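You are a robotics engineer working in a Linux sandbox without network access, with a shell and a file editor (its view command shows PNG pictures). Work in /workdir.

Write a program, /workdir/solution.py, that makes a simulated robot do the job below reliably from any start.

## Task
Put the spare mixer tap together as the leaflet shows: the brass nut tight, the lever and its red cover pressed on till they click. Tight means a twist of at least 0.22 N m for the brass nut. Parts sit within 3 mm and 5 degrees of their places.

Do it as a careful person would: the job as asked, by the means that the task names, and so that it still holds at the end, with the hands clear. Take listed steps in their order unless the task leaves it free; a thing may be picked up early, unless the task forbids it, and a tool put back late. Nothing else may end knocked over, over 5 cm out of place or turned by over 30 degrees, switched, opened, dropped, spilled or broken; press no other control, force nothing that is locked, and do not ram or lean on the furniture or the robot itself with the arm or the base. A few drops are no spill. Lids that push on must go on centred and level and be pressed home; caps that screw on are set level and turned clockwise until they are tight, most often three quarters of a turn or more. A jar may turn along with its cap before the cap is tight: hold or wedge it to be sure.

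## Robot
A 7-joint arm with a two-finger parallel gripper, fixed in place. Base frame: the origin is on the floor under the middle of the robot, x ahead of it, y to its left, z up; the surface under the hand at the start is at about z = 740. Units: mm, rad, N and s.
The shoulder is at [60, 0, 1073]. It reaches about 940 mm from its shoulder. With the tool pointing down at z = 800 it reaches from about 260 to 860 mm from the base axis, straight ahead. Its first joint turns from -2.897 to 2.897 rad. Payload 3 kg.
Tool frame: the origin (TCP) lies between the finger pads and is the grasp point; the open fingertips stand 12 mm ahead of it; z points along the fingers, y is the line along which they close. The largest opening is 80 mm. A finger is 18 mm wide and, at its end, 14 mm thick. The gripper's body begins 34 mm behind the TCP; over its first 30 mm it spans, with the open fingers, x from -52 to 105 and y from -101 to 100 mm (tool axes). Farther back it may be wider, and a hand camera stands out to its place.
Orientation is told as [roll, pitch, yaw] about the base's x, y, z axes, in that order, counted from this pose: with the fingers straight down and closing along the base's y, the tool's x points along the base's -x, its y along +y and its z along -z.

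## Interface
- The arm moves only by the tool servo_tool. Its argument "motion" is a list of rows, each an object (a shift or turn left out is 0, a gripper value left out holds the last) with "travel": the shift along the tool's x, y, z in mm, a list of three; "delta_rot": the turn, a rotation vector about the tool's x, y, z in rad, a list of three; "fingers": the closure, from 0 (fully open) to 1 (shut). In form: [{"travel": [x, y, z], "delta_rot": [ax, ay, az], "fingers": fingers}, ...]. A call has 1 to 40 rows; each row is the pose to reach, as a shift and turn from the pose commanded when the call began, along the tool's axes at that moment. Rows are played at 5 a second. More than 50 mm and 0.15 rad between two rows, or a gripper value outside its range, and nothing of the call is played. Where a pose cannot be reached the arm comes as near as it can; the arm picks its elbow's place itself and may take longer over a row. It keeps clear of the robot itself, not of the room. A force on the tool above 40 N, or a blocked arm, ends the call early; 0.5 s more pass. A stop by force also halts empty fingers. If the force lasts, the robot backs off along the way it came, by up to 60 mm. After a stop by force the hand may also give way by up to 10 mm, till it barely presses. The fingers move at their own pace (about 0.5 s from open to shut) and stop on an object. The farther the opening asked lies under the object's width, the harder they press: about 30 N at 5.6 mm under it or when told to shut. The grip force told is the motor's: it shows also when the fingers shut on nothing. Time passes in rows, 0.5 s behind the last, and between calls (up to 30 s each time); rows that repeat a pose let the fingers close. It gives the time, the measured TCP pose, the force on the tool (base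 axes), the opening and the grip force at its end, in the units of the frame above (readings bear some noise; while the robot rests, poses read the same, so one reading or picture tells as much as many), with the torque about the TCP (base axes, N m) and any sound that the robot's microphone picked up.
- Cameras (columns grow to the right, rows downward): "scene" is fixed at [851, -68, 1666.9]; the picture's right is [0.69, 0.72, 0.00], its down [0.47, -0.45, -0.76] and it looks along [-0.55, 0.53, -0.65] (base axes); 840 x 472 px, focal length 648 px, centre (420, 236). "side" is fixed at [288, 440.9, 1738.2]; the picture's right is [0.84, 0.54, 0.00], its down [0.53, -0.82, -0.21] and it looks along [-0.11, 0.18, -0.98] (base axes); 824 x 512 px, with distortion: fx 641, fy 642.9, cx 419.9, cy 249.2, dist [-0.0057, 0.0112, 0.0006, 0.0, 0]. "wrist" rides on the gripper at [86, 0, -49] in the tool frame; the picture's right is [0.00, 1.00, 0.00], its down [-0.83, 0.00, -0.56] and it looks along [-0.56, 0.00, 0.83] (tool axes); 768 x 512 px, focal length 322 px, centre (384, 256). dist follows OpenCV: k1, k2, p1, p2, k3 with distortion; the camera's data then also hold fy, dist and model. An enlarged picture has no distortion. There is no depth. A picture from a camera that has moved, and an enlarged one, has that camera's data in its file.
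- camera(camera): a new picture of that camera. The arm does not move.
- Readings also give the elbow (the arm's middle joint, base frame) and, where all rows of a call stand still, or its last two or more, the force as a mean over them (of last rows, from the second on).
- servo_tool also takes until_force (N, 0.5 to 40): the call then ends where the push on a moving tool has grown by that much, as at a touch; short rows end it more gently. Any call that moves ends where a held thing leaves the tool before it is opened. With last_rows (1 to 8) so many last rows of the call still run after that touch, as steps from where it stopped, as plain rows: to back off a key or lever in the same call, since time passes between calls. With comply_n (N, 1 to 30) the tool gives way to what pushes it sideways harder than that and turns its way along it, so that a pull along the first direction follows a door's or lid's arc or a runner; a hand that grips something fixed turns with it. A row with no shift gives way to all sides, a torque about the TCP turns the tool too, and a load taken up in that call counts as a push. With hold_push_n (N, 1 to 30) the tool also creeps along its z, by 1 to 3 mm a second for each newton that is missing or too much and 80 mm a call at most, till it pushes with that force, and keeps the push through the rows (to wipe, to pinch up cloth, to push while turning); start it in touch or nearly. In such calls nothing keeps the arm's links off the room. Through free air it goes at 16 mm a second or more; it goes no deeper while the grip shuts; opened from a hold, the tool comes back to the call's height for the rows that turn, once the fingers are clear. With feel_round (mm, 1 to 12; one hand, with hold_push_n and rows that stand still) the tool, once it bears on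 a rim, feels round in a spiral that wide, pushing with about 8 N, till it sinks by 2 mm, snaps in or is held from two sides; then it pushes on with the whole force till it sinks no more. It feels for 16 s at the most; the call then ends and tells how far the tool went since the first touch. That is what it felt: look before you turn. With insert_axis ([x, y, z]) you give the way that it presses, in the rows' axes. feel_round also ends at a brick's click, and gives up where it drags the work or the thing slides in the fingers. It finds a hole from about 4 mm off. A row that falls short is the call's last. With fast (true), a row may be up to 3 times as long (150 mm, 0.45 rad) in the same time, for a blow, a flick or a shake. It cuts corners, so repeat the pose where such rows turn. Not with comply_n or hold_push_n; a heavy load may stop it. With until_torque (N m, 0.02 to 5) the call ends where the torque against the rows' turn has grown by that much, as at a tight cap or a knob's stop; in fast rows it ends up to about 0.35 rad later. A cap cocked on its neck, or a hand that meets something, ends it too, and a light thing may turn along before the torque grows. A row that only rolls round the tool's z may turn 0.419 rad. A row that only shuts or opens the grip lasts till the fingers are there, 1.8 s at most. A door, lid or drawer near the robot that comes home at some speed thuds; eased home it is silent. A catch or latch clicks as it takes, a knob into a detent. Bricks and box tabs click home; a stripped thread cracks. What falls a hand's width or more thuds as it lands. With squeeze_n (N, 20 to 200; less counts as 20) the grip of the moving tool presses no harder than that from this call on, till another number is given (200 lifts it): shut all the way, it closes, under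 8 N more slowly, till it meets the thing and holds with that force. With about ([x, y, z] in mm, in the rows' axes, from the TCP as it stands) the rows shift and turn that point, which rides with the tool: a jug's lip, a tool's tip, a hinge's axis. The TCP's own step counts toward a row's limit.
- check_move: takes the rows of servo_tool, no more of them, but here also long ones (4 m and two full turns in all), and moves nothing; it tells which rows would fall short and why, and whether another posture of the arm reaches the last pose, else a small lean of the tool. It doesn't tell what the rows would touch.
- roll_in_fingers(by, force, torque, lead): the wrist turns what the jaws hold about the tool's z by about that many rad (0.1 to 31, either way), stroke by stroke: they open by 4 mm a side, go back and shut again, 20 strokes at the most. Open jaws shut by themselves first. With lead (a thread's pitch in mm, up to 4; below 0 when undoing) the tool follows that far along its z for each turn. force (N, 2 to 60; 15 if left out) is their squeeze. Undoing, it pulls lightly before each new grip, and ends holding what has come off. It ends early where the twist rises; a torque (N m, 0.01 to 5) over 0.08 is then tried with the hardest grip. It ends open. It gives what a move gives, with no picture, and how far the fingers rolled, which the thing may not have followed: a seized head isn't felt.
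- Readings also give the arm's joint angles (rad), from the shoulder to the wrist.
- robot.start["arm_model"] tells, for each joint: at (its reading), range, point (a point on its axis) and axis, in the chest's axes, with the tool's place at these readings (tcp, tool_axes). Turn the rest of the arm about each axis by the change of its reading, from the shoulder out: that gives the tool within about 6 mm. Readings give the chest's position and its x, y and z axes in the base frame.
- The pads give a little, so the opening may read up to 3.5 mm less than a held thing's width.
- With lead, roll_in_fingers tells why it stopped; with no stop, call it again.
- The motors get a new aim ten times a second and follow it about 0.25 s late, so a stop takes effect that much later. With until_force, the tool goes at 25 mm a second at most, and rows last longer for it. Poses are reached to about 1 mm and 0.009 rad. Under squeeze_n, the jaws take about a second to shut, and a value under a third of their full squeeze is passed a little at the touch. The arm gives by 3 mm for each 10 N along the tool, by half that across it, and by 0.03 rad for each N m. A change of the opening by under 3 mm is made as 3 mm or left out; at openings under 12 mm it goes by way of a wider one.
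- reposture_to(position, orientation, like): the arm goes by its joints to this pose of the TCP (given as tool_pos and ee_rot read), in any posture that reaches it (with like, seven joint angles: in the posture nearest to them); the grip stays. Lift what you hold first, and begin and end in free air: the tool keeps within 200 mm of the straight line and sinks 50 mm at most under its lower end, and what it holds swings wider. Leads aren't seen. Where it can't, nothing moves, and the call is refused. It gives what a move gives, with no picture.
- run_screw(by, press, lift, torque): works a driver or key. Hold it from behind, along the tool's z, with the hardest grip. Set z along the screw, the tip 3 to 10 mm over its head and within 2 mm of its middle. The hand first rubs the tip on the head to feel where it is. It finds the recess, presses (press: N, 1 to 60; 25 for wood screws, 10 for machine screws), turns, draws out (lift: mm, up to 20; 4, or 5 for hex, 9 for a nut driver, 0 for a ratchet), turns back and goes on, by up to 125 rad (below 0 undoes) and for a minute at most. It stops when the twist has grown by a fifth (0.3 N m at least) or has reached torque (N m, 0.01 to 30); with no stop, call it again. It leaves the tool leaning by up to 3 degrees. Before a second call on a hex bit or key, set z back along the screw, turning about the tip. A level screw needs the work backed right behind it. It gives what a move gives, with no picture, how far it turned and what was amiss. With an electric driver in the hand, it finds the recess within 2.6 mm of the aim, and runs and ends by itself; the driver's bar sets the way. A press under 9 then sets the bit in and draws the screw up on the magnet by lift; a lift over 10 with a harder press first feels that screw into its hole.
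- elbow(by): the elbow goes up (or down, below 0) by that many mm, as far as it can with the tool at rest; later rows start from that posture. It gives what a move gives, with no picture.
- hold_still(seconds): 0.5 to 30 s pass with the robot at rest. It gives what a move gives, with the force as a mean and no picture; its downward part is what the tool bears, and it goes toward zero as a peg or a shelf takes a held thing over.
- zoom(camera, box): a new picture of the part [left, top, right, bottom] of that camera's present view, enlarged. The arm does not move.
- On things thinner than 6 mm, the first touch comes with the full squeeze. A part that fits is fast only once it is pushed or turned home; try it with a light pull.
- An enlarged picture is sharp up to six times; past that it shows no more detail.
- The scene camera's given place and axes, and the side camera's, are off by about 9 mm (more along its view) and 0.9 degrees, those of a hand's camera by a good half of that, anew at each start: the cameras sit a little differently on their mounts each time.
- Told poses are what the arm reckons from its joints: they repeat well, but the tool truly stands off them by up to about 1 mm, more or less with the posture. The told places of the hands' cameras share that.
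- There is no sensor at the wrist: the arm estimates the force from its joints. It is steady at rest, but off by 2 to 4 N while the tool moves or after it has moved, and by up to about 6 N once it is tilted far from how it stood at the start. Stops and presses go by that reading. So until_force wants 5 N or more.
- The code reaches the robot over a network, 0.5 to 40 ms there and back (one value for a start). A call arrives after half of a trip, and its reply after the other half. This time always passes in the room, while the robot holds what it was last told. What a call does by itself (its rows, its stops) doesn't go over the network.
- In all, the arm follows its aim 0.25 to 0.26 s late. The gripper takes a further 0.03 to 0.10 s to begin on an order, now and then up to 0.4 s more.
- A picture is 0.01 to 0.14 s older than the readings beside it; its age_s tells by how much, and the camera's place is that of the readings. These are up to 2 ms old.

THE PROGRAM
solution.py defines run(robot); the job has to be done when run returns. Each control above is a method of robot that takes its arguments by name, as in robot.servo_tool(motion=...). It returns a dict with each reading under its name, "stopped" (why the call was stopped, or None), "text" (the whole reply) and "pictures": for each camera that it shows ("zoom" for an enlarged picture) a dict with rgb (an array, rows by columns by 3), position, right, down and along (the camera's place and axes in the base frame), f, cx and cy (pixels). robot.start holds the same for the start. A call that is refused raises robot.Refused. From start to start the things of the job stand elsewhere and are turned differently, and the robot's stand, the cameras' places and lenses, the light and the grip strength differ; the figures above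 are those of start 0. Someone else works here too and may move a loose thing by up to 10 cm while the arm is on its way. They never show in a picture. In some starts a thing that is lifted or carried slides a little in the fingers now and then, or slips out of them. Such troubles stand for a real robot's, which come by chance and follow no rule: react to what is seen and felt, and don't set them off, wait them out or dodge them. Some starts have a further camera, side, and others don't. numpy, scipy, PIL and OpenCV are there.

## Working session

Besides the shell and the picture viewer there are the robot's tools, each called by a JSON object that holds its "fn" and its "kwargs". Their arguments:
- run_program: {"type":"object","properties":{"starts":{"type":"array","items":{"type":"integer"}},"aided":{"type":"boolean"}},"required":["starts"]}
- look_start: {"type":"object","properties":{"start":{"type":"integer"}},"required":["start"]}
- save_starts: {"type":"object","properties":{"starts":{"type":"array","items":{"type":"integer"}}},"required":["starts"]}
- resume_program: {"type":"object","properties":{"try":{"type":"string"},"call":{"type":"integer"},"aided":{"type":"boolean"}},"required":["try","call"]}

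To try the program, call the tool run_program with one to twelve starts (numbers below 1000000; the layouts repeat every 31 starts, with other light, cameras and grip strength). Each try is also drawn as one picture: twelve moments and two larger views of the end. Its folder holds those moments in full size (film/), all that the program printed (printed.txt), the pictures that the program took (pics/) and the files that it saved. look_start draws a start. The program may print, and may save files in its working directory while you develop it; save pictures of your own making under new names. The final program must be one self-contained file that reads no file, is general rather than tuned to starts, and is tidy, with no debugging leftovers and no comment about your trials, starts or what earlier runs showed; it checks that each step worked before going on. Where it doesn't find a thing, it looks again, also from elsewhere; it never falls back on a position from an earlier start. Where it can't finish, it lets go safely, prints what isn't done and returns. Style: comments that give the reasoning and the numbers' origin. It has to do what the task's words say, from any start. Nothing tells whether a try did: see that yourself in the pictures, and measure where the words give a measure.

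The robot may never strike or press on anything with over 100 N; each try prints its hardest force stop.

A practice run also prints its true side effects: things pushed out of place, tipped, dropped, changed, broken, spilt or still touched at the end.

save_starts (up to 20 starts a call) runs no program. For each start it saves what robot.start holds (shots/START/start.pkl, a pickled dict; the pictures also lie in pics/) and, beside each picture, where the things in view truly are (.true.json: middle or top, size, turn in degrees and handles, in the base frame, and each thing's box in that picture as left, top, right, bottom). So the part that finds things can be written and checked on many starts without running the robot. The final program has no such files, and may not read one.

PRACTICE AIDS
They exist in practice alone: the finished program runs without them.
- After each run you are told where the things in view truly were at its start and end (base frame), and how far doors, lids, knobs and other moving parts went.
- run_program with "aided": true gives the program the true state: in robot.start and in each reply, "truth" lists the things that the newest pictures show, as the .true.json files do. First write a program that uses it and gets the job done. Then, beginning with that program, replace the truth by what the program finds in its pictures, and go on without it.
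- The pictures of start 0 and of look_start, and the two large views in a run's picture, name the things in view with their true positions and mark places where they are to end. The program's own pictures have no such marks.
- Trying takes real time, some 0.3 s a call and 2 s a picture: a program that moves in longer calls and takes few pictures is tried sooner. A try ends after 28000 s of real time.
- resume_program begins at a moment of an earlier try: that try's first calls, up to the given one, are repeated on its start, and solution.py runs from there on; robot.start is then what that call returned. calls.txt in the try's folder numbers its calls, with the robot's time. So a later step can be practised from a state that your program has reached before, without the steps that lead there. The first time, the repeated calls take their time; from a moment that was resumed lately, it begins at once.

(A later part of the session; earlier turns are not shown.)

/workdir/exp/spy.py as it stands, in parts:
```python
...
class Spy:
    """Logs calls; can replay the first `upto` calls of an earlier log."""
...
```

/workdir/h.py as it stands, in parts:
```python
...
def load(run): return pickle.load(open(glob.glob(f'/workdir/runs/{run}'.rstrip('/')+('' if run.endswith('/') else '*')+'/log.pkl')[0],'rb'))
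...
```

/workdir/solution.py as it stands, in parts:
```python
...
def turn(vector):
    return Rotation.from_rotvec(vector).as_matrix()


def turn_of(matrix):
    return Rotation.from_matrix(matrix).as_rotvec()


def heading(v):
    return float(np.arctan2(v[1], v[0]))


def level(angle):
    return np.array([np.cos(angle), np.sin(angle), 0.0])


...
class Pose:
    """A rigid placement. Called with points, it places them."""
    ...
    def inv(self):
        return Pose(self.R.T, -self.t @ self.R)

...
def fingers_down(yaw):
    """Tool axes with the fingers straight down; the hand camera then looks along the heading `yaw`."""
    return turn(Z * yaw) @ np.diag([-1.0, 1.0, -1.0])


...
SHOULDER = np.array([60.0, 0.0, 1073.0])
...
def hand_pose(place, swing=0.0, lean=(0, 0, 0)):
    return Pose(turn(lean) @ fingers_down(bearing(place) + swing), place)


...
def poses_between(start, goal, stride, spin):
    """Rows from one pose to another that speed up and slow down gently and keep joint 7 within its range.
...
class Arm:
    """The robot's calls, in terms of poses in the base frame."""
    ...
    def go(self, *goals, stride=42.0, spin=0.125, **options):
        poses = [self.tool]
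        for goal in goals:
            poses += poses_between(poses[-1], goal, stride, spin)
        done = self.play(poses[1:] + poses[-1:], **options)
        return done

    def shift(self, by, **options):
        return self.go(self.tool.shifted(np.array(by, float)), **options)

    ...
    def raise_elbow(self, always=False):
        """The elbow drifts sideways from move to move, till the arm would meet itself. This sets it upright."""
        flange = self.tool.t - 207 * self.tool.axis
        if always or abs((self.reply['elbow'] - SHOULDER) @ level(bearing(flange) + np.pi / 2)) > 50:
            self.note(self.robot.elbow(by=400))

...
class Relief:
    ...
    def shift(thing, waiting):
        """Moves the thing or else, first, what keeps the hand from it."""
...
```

{"fn": "run_program", "kwargs": {"starts": [5]}}

```text
start 5: the program ran to its end; ended at 39 s after 40 calls; force stops 0; side effects: none; picture: runs/016_start5/film.png
truly, at the start (base frame, mm): base seal middle [38.0, 566.0, 762.0], turned 6.0 degrees; plinth ring middle [431.0, 748.0, 747.0], turned 177.0 degrees; slip ring middle [28.0, 655.0, 762.0], turned 6.0 degrees; swivel spout middle [232.0, 473.0, 771.0], turned 171.0 degrees; slip ring middle [19.0, 745.0, 762.0], turned 6.0 degrees; tap cartridge middle [518.0, 614.0, 774.0], turned -94.0 degrees; dome cover middle [448.0, 587.0, 758.0], turned -81.0 degrees; brass nut middle [287.0, 784.0, 748.0], turned 81.0 degrees; spare tap lever middle [262.0, 704.0, 758.0], turned 11.0 degrees; screw cover middle [372.0, 705.0, 746.0], turned 15.0 degrees; rail knob middle [-205.0, 578.0, 752.0], turned 0.0 degrees; rail knob middle [-145.0, 578.0, 752.0], turned 0.0 degrees
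truly, at the end (base frame, mm): base seal middle [38.0, 566.0, 762.0], turned 6.0 degrees; plinth ring middle [431.0, 748.0, 747.0], turned 177.0 degrees; slip ring middle [28.0, 655.0, 762.0], turned 6.0 degrees; swivel spout middle [232.0, 473.0, 771.0], turned 171.0 degrees; slip ring middle [19.0, 745.0, 762.0], turned 6.0 degrees; tap cartridge middle [518.0, 614.0, 774.0], turned -94.0 degrees; dome cover middle [448.0, 587.0, 758.0], turned -81.0 degrees; brass nut middle [287.0, 784.0, 748.0], turned 81.0 degrees; spare tap lever middle [262.0, 704.0, 758.0], turned 11.0 degrees; screw cover middle [372.0, 705.0, 746.0], turned 15.0 degrees; rail knob middle [-145.0, 578.0, 752.0], turned 0.0 degrees; rail knob middle [-205.0, 578.0, 752.0], turned 0.0 degrees
ng moved
refused it found no way there; nothing moved
REFUSED reposture_to it found no way there; nothing moved
refused it found no way there; nothing moved
b 1.3 r 300 [ -62.6  375.  1119.7] [0.297, -1.44, 0.953, 2.337, 1.025, 1.899, 0.538] [-252.9, -25.0, 1162.0] ['out of reach, approached as far as the arm can: row 1']
b 1.3 r 360 [ -62.6  375.  1119.6] [0.297, -1.44, 0.953, 2.337, 1.025, 1.899, 0.538] [-252.9, -25.0, 1162.0] ['out of reach, approached as far as the arm can: row 1']
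b 1.3 r 440 [ -62.6  375.  1119.7] [0.297, -1.44, 0.953, 2.337, 1.025, 1.899, 0.538] [-252.9, -25.0, 1162.0] ['out of reach, approached as far as the arm can: row 1']
b 1.5 r 300 [ -62.6  375.  1119.7] [0.297, -1.44, 0.953, 2.337, 1.025, 1.899, 0.538] [-252.9, -25.0, 1162.0] ['out of reach, approached as far as the arm can: row 1']
b 1.5 r 360 [ -62.6  375.  1119.6] [0.297, -1.44, 0.953, 2.337, 1.025, 1.899, 0.538] [-252.9, -25.0, 1162.0] ['out of reach, approached as far as the arm can: row 1']
b 1.5 r 440 [ -62.6  375.  1119.6] [0.297, -1.44, 0.953, 2.337, 1.025, 1.899, 0.538] [-252.9, -25.0, 1162.0] ['out of reach, approached as far as the arm can: row 1']
b 1.7 r 300 [ -55.7  368.3 1116.1] [0.215, -1.562, 0.925, 2.347, 1.072, 2.009, 0.356] [-262.1, -2.9, 1125.7] ['out of reach, approached as far as the arm can: row 1']
b 1.7 r 360 [ -55.7  368.3 1116.1] [0.216, -1.562, 0.925, 2.349, 1.072, 2.009, 0.356] [-262.1, -2.9, 1125.7] ['out of reach, approached as far as the arm can: row 1']
b 1.7 r 440 [ -55.7  368.3 1116.1] [0.216, -1.562, 0.925, 2.349, 1.072, 2.009, 0.356] [-262.1, -2.9, 1125.7] ['out of reach, approached as far as the arm can: row 1']
b 2.1 r 300 [ -94.6  321.3 1080.2] [0.771, -1.199, 0.951, 2.545, 0.86, 1.58, -0.77] [-186.1, -144.9, 1232.0] ['out of reach, approached as far as the arm can: row 1']
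b 2.1 r 360 [ -94.7  321.3 1080.3] [0.771, -1.201, 0.951, 2.545, 0.86, 1.58, -0.77] [-186.1, -144.9, 1232.0] ['out of reach, approached as far as the arm can: row 1']
b 2.3 r 300 [-161.1  337.4 1080.2] [1.077, -0.787, 0.923, 2.464, 0.627, 1.285, -0.527] [-87.0, -135.0, 1331.0] ['out of reach, approached as far as the arm can: row 1']
b 2.3 r 360 [-161.2  337.4 1080.2] [1.077, -0.787, 0.923, 2.463, 0.627, 1.285, -0.527] [-88.0, -134.9, 1331.0] ['out of reach, approached as far as the arm can: row 1']
b 2.3 r 440 [-167.6  336.4 1080.5] [1.08, -0.784, 0.932, 2.456, 0.628, 1.283, -0.522] [-87.0, -135.2, 1331.9] ['out of reach, approached as far as the arm can: row 1']
```

```bash
cd /workdir; head -12 runs/016_start5/printed.txt | cut -c1-200; python - <<'EOF'
import pickle
s=pickle.load(open('shots/5/start.pkl','rb')); print(s['arm_model']); print(s['text'][:1500])
EOF
ls shots/5 shots/5/pics
```

```text
start [-192.1  362.8 1139.4] [1.066, -0.654, 0.906, 2.25, 0.511, 1.365, 1.744] [-69.9, -101.9, 1354.9] []
elbow [-192.1  362.9 1139.4] [1.216, -0.559, 0.806, 2.26, 0.407, 1.312, 1.831] [-37.0, -90.8, 1371.1] ['out of reach, approached as far as the arm can: row 1']
elbow [-192.1  362.8 1139.4] [1.216, -0.559, 0.806, 2.26, 0.407, 1.312, 1.831] [-37.0, -90.8, 1371.1] ['out of reach, approached as far as the arm can: row 1']
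REFUSED reposture_to it found no way there; nothing moved
refused it found no way there; nothing moved
REFUSED reposture_to it found no way there; nothing moved
refused it found no way there; nothing moved
b 1.3 r 300 [ -62.6  375.  1119.7] [0.297, -1.44, 0.953, 2.337, 1.025, 1.899, 0.538] [-252.9, -25.0, 1162.0] ['out of reach, approached as far as the arm can: row 1']
b 1.3 r 360 [ -62.6  375.  1119.6] [0.297, -1.44, 0.953, 2.337, 1.025, 1.899, 0.538] [-252.9, -25.0, 1162.0] ['out of reach, approached as far as the arm can: row 1']
b 1.3 r 440 [ -62.6  375.  1119.7] [0.297, -1.44, 0.953, 2.337, 1.025, 1.899, 0.538] [-252.9, -25.0, 1162.0] ['out of reach, approached as far as the arm can: row 1']
b 1.5 r 300 [ -62.6  375.  1119.7] [0.297, -1.44, 0.953, 2.337, 1.025, 1.899, 0.538] [-252.9, -25.0, 1162.0] ['out of reach, approached as far as the arm can: row 1']
b 1.5 r 360 [ -62.6  375.  1119.6] [0.297, -1.44, 0.953, 2.337, 1.025, 1.899, 0.538] [-252.9, -25.0, 1162.0] ['out of reach, approached as far as the arm can: row 1']
{'at': [1.06657, -0.65397, 0.90513, 2.24886, 0.51068, 1.36485, 1.74271], 'range': [[-2.86234, 2.86234], [-1.72788, 1.72788], [-2.86234, 2.86234], [0.10472, 3.03687], [-2.86234, 2.86234], [-0.57596, 3.12414], [-3.64774, 2.07694]], 'point': [[60.0, 0.0, 0.0], [60.0, 0.0, 0.0], [-32.9, -168.3, 250.8], [-70.1, -101.6, 281.8], [-176.8, 276.3, 273.4], [-176.8, 276.3, 273.4], [-191.8, 363.0, 166.3]], 'axis': [[0.0, 0.0, 1.0], [-0.8756, 0.4831, 0.0], [-0.2939, -0.5327, 0.7936], [-0.8423, -0.2482, -0.4785], [-0.1676, 0.9643, -0.2053], [-0.9852, -0.1712, -0.0002], [0.0003, -0.0008, -1.0]], 'slides': [False, False, False, False, False, False, False], 'tcp': [-191.8, 362.9, 66.3], 'tool_axes': [[-1.0, -0.0001, -0.0003], [-0.0001, 1.0, -0.0008], [0.0003, -0.0008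, -1.0]]}
clock: 0.0
tool_pos: [-192.1, 362.8, 1139.4]
ee_rot: [0.0, 0.0, 0.0]
wrist_force: [0.0, 0.0, 0.0]
wrist_torque: [0.0, 0.0, 0.0]
gripper_width: 80.1
gripper_force: 0.0
joint angles: [1.066, -0.654, 0.906, 2.25, 0.511, 1.365, 1.744]
elbow: [-69.9, -101.9, 1354.9]
chest position: [0.1, -0.2, 1073.0]
chest axes: [[1.0, 0.0, 0.0], [0.0, 1.0, 0.0], [0.0, 0.0, 1.0]]
shots/5:
pics
start.pkl

shots/5/pics:
000_scene.json
000_scene.png
000_scene.true.json
000_side.json
000_side.png
000_side.true.json
000_wrist.json
000_wrist.png
000_wrist.true.json
```

View /workdir/runs/016_start5/film.png

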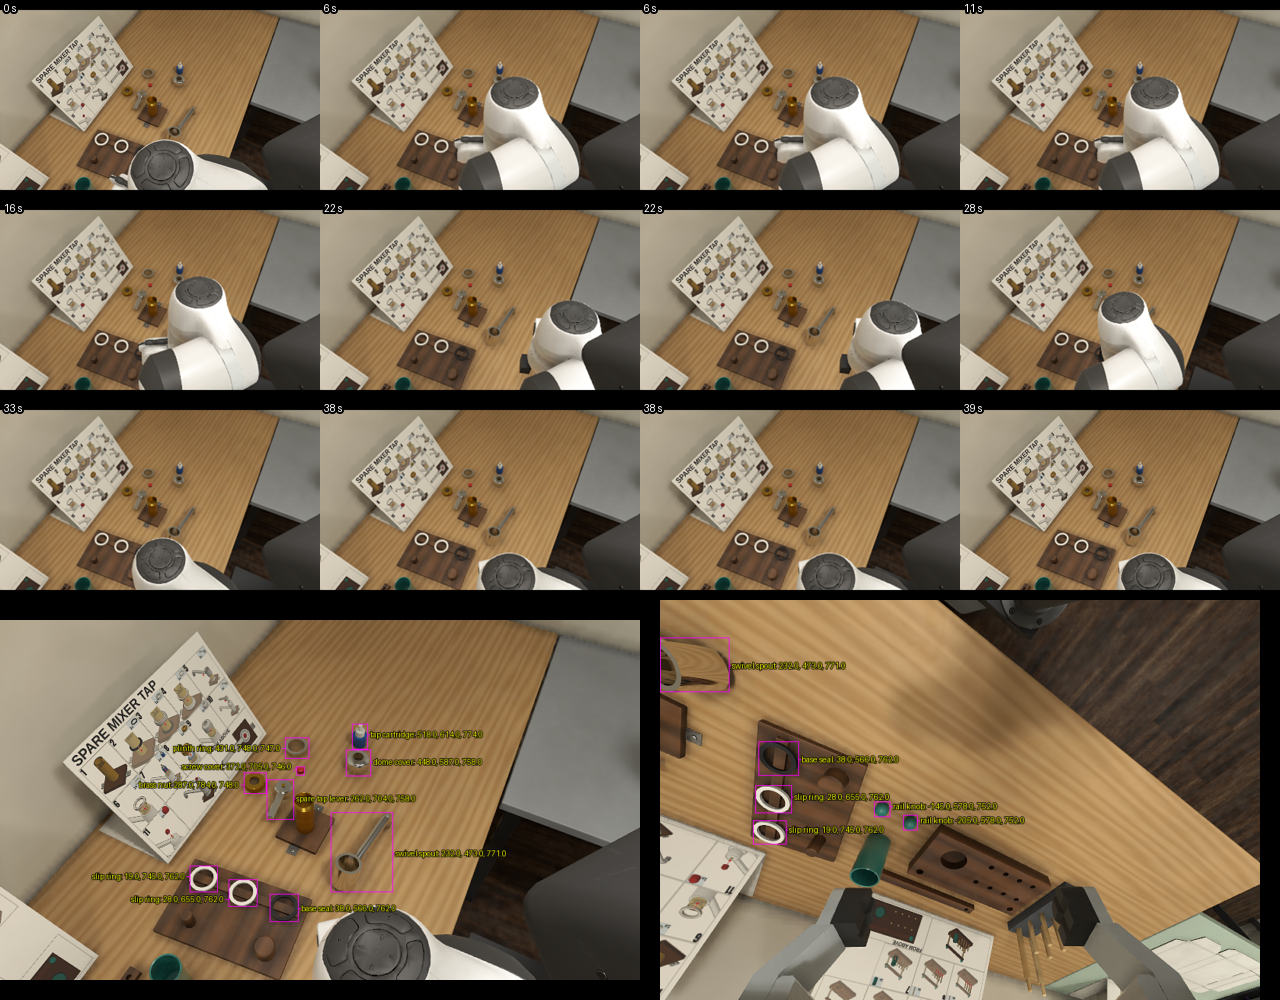

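```bash
cd /workdir; python - <<'EOF'
import pickle, cv2, numpy as np
np.set_printoptions(suppress=True,precision=2,linewidth=200)
for k in range(16):
    s=pickle.load(open(f'shots/{k}/start.pkl','rb'))
    print(k, {n:np.round(p['position']).astype(int).tolist() for n,p in s['pictures'].items() if n!='wrist'})
ims=[]
for k,n in ((5,'side'),(5,'wrist'),(0,'scene'),(12,'scene'),(8,'scene'),(10,'scene')):
    s=pickle.load(open(f'shots/{k}/start.pkl','rb'))
    ims.append(cv2.resize(s['pictures'][n]['rgb'][...,::-1],(640,400)))
cv2.imwrite('pics/pole.png',np.vstack([np.hstack(ims[i:i+2]) for i in (0,2,4)]))
EOF
```

```text
0 {'scene': [851, -68, 1667], 'side': [288, 441, 1738]}
1 {'scene': [717, 320, 1534], 'side': [-4, 349, 1788]}
2 {'scene': [-347, 147, 1492], 'side': [227, 459, 1792]}
3 {'scene': [80, -944, 1641], 'side': [354, -233, 1771]}
4 {'scene': [171, 505, 1438], 'side': [464, -73, 1755]}
5 {'scene': [-279, 326, 1687], 'side': [369, 358, 1800]}
6 {'scene': [843, -34, 1390], 'side': [358, 746, 1775]}
7 {'scene': [-183, 680, 1519], 'side': [448, 688, 1773]}
8 {'scene': [573, 374, 1621], 'side': [-25, 327, 1727]}
9 {'scene': [-259, 295, 1599], 'side': [209, 667, 1798]}
10 {'scene': [821, 138, 1380], 'side': [349, 223, 2072]}
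11 {'scene': [558, -386, 1411], 'side': [244, 160, 1770]}
12 {'scene': [913, -43, 1702], 'side': [85, 315, 1795]}
13 {'scene': [716, -111, 1607], 'side': [84, 396, 1824]}
14 {'scene': [333, 670, 1478], 'side': [367, 98, 1811]}
15 {'scene': [806, -542, 1775], 'side': [402, 271, 1783]}
```

View /workdir/pics/pole.png

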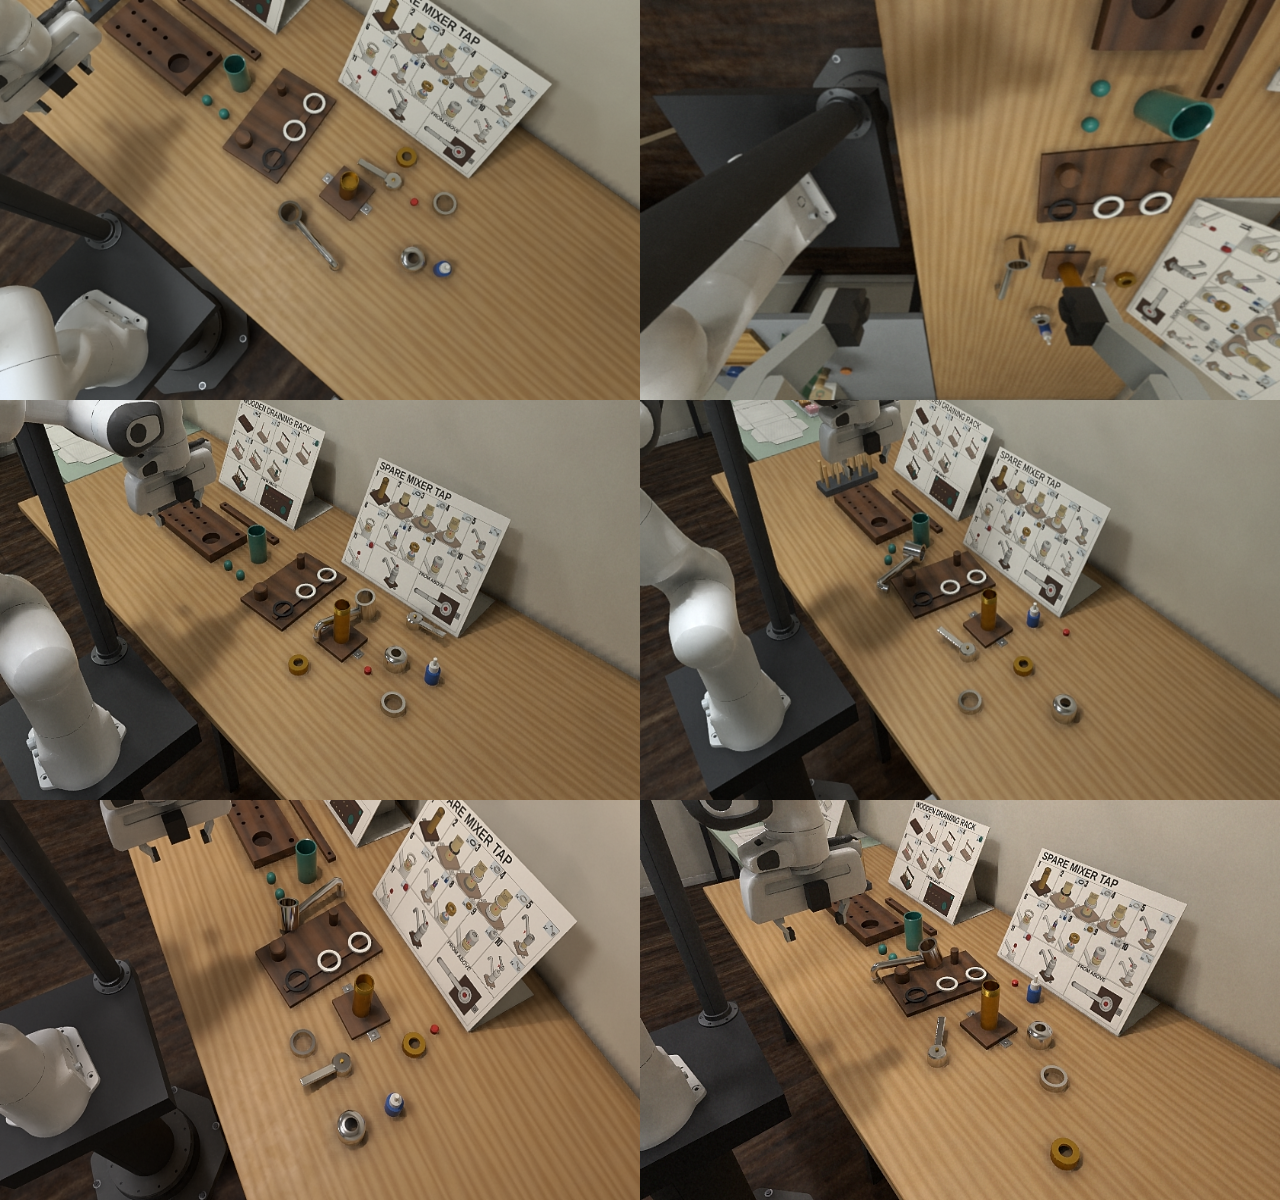

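```bash
cd /workdir; python - <<'EOF'
import pickle, cv2, numpy as np
np.set_printoptions(suppress=True,precision=1,linewidth=200)
def ray(k,n,u,v):
    p=pickle.load(open(f'shots/{k}/start.pkl','rb'))['pictures'][n]
    h,w=p['rgb'].shape[:2]; u*=w/640; v*=h/400
    d=np.array(p['along'])+np.array(p['right'])*(u-p['cx'])/p['f']+np.array(p['down'])*(v-p['cy'])/p['f']
    return np.array(p['position']),d/np.linalg.norm(d)
def tri(rs):
    A=sum(np.eye(3)-np.outer(d,d) for o,d in rs); b=sum((np.eye(3)-np.outer(d,d))@o for o,d in rs); return np.linalg.solve(A,b)
f=tri([ray(5,'side',104,229),ray(5,'wrist',844-640,113)]); print(f)
for r in (ray(0,'scene',109,254),ray(12,'scene',783-640,228),ray(8,'scene',112,977-800),ray(10,'scene',718-640,1015-800)):
    o,d=r; print(o+d*(f[2]-o[2])/d[2])
EOF
python - <<'EOF'
import cv2,glob,numpy as np
fs=sorted(glob.glob('/workdir/runs/016_start5/film/*')); print(fs[:3])
import pickle
ims=[]
for k,n in ((3,'scene'),(15,'scene'),(11,'scene'),(4,'scene'),(13,'scene'),(1,'side')):
    s=pickle.load(open(f'/workdir/shots/{k}/start.pkl','rb'))
    ims.append(cv2.resize(s['pictures'][n]['rgb'][...,::-1],(480,300)))
cv2.imwrite('/workdir/pics/pole.png',np.vstack([np.hstack(ims[i:i+3]) for i in (0,3)]))
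EOF
```

```text
[-161.9  176.6  755.7]
[-150.1  149.9  755.7]
[-178.   179.2  755.7]
[-147.2  170.8  755.7]
[-167.4  160.4  755.7]
['/workdir/runs/016_start5/film/00_0s.png', '/workdir/runs/016_start5/film/01_6s.png', '/workdir/runs/016_start5/film/02_6s.png']
```

View /workdir/pics/pole.png

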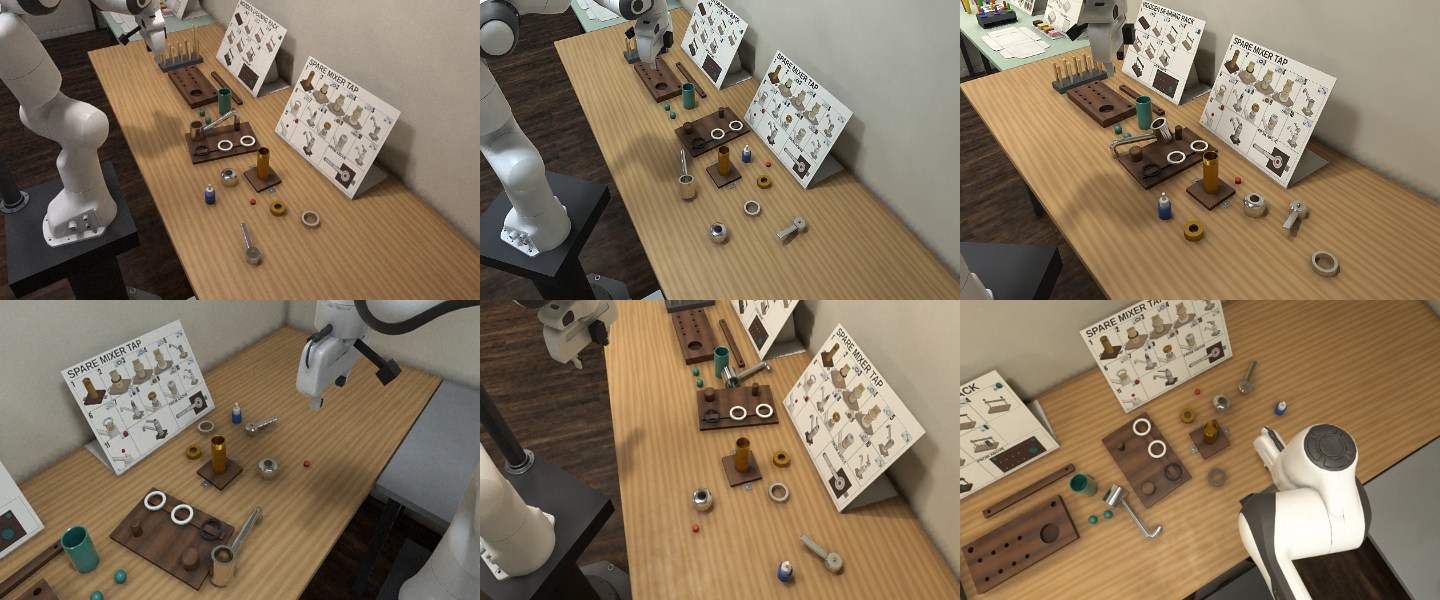

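```bash
cd /workdir; cat > exp/e10.py <<'EOF'

def run(robot):
    spy = Spy(robot); spy.quiet = True
    arm = Arm(spy)
    def show(t): print(t, arm.tool.t, arm.reply['joint angles'], arm.reply['elbow'], [l[-70:] for l in arm.reply['text'].split('\n') if 'body' in l])
    show('start'); t0 = arm.tool
    arm.shift(Z * 120); show('up')
    arm.raise_elbow(True); show('elbow')
    g = hand_pose(np.array([-57, 595, 1080.]))
    arm.go(Pose(g.R, (*g.t[:2], arm.tool.t[2]))); show('across')
    arm.go(g); show('down'); arm.raise_elbow(); show('elbow')
    arm.go(hand_pose(SHOULDER * X + level(1.8) * 500 + Z * 1000)); arm.raise_elbow(True)
    for r in (350, 450, 550, 650, 750):
      for z in (760, 900, 1080):
        out = []
        for b in np.arange(1.9, 2.45, 0.05):
            g = hand_pose(SHOULDER * X + level(b) * r + Z * z)
            steps = [arm.tool.inv() @ p for p in poses_between(arm.tool, g, 60, 0.13)]
            t = robot.check_move(motion=[dict(travel=s.t.tolist(), delta_rot=turn_of(s.R).tolist()) for s in steps])['text']
            if 'short' in t and 'no row' not in t.lower():
                print(r, z, '%.2f' % b, 'body' in t); break
    print(t[:300])
    print('=' * 1000)
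EOF
cat src/[a-h]_*.py exp/spy.py exp/e10.py | grep -v '#DBG' > solution.py
```

```text
(no output)
```

{"fn": "run_program", "kwargs": {"starts": [5]}}

```text
start 5: the program ran to its end; ended at 11 s after 88 calls; force stops 0; side effects: none; picture: runs/017_start5/film.png
truly, at the start (base frame, mm): base seal middle [38.0, 566.0, 762.0], turned 6.0 degrees; plinth ring middle [431.0, 748.0, 747.0], turned 177.0 degrees; slip ring middle [28.0, 655.0, 762.0], turned 6.0 degrees; swivel spout middle [232.0, 473.0, 771.0], turned 171.0 degrees; slip ring middle [19.0, 745.0, 762.0], turned 6.0 degrees; tap cartridge middle [518.0, 614.0, 774.0], turned -94.0 degrees; dome cover middle [448.0, 587.0, 758.0], turned -81.0 degrees; brass nut middle [287.0, 784.0, 748.0], turned 81.0 degrees; spare tap lever middle [262.0, 704.0, 758.0], turned 11.0 degrees; screw cover middle [372.0, 705.0, 746.0], turned 15.0 degrees; rail knob middle [-205.0, 578.0, 752.0], turned 0.0 degrees; rail knob middle [-145.0, 578.0, 752.0], turned 0.0 degrees
truly, at the end (base frame, mm): base seal middle [38.0, 566.0, 762.0], turned 6.0 degrees; plinth ring middle [431.0, 748.0, 747.0], turned 177.0 degrees; slip ring middle [28.0, 655.0, 762.0], turned 6.0 degrees; swivel spout middle [232.0, 473.0, 771.0], turned 171.0 degrees; slip ring middle [19.0, 745.0, 762.0], turned 6.0 degrees; tap cartridge middle [518.0, 614.0, 774.0], turned -94.0 degrees; dome cover middle [448.0, 587.0, 758.0], turned -81.0 degrees; brass nut middle [287.0, 784.0, 748.0], turned 81.0 degrees; spare tap lever middle [262.0, 704.0, 758.0], turned 11.0 degrees; screw cover middle [372.0, 705.0, 746.0], turned 15.0 degrees; rail knob middle [-145.0, 578.0, 752.0], turned 0.0 degrees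; tap parts board middle [-16.0, 651.0, 766.0], turned 6.0 degrees; rail knob middle [-205.0, 578.0, 752.0], turned 0.0 degrees; cutlery pot middle [-175.0, 673.0, 787.0], turned 0.0 degrees
start [-192.1  362.8 1139.4] [1.066, -0.654, 0.906, 2.25, 0.511, 1.365, 1.744] [-69.9, -101.9, 1354.9] []
up [-191.6  362.9 1225.3] [1.045, -0.639, 0.831, 2.04, 0.456, 1.564, 1.766] [-65.1, -94.0, 1360.0] ["w 3: the arm would meet the robot's body; short by 3.0 mm and 0.0 rad)"]
elbow [-191.6  362.9 1225.3] [1.094, -0.607, 0.806, 2.042, 0.424, 1.552, 1.794] [-54.0, -91.1, 1364.9] []
across [-132.1  503.1 1224.9] [-0.084, -1.218, 1.018, 1.651, 1.119, 2.054, 0.155] [-214.9, 93.1, 1223.1] ["0: the arm would meet the robot's body; short by 8.0 mm and 0.052 rad)"]
down [-127.2  510.  1214.7] [-0.089, -1.218, 1.042, 1.663, 1.121, 2.028, 0.098] [-215.3, 96.1, 1221.0] [": the arm would meet the robot's body; short by 28.0 mm and 0.105 rad)"]
elbow [-127.2  510.  1214.7] [-0.089, -1.22, 1.042, 1.665, 1.121, 2.028, 0.098] [-215.3, 96.1, 1221.0] []
350 760 1.90 True
350 900 1.90 True
350 1080 1.90 True
650 760 1.90 True
650 900 1.90 True
650 1080 1.90 True
750 760 1.90 True
750 900 1.90 True
750 1080 1.90 True
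would fall short: row 3, 4, 5, 6, 7 (row 3: the arm would meet the robot's body; short by 47.0 mm and 0.017 rad; another posture of the arm reaches the last pose)
========================================================================================================================================================================================================================================================================================================================================================================================================================================================================================================================================================================================================================================================================================================================================================================================================================================================================================================================================================================================================================================
```

```bash
cd /workdir; cat runs/017_start5/printed.txt | cut -c1-250 | grep -v ====
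```

```text
start [-192.1  362.8 1139.4] [1.066, -0.654, 0.906, 2.25, 0.511, 1.365, 1.744] [-69.9, -101.9, 1354.9] []
up [-191.6  362.9 1225.3] [1.045, -0.639, 0.831, 2.04, 0.456, 1.564, 1.766] [-65.1, -94.0, 1360.0] ["w 3: the arm would meet the robot's body; short by 3.0 mm and 0.0 rad)"]
elbow [-191.6  362.9 1225.3] [1.094, -0.607, 0.806, 2.042, 0.424, 1.552, 1.794] [-54.0, -91.1, 1364.9] []
across [-132.1  503.1 1224.9] [-0.084, -1.218, 1.018, 1.651, 1.119, 2.054, 0.155] [-214.9, 93.1, 1223.1] ["0: the arm would meet the robot's body; short by 8.0 mm and 0.052 rad)"]
down [-127.2  510.  1214.7] [-0.089, -1.218, 1.042, 1.663, 1.121, 2.028, 0.098] [-215.3, 96.1, 1221.0] [": the arm would meet the robot's body; short by 28.0 mm and 0.105 rad)"]
elbow [-127.2  510.  1214.7] [-0.089, -1.22, 1.042, 1.665, 1.121, 2.028, 0.098] [-215.3, 96.1, 1221.0] []
350 760 1.90 True
350 900 1.90 True
350 1080 1.90 True
650 760 1.90 True
650 900 1.90 True
650 1080 1.90 True
750 760 1.90 True
750 900 1.90 True
750 1080 1.90 True
would fall short: row 3, 4, 5, 6, 7 (row 3: the arm would meet the robot's body; short by 47.0 mm and 0.017 rad; another posture of the arm reaches the last pose)
```

```bash
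cd /workdir; cat > exp/e10.py <<'EOF'

def run(robot):
    spy = Spy(robot); spy.quiet = True
    arm = Arm(spy); out = []
    for p in ((420, 330, 1150), (450, 0, 1150)):
        p = np.array(p, float); h = heading(np.array([-162, 172]) - p[:2])
        arm.go(Pose(turn(level(h - np.pi / 2) * 1.05) @ fingers_down(h), p))
        pic = robot.camera(camera='wrist')['pictures']['wrist']; out.append(pic)
    pickle.dump(out, open('pole.pkl', 'wb'))
    cv2.imwrite('pole.png', np.hstack([p['rgb'][..., ::-1] for p in out]))
EOF
cat src/[a-h]_*.py exp/spy.py exp/e10.py | grep -v '#DBG' > solution.py
```

```text
(no output)
```

{"fn": "run_program", "kwargs": {"starts": [7]}}

```text
start 7: the program ran to its end; ended at 12 s after 5 calls; force stops 0; side effects: none; picture: runs/018_start7/film.png
truly, at the start (base frame, mm): base seal middle [310.0, 495.0, 762.0], turned -32.0 degrees; plinth ring middle [724.0, 373.0, 747.0], turned 129.0 degrees; slip ring middle [358.0, 571.0, 762.0], turned -32.0 degrees; swivel spout middle [246.0, 581.0, 786.0], turned 76.0 degrees; slip ring middle [406.0, 647.0, 762.0], turned -32.0 degrees; tap cartridge middle [562.0, 193.0, 774.0], turned -18.0 degrees; dome cover middle [650.0, 454.0, 758.0], turned -67.0 degrees; brass nut middle [580.0, 565.0, 748.0], turned 67.0 degrees; spare tap lever middle [568.0, 352.0, 758.0], turned 116.0 degrees; screw cover middle [772.0, 465.0, 746.0], turned 113.0 degrees; tap parts board middle [320.0, 595.0, 766.0], turned -32.0 degrees
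truly, at the end (base frame, mm): base seal middle [310.0, 495.0, 762.0], turned -32.0 degrees; plinth ring middle [724.0, 373.0, 747.0], turned 129.0 degrees; slip ring middle [358.0, 571.0, 762.0], turned -32.0 degrees; swivel spout middle [246.0, 581.0, 786.0], turned 76.0 degrees; slip ring middle [406.0, 647.0, 762.0], turned -32.0 degrees; tap cartridge middle [562.0, 193.0, 774.0], turned -18.0 degrees; dome cover middle [650.0, 454.0, 758.0], turned -67.0 degrees; brass nut middle [580.0, 565.0, 748.0], turned 67.0 degrees; spare tap lever middle [568.0, 352.0, 758.0], turned 116.0 degrees; screw cover middle [772.0, 465.0, 746.0], turned 113.0 degrees
```

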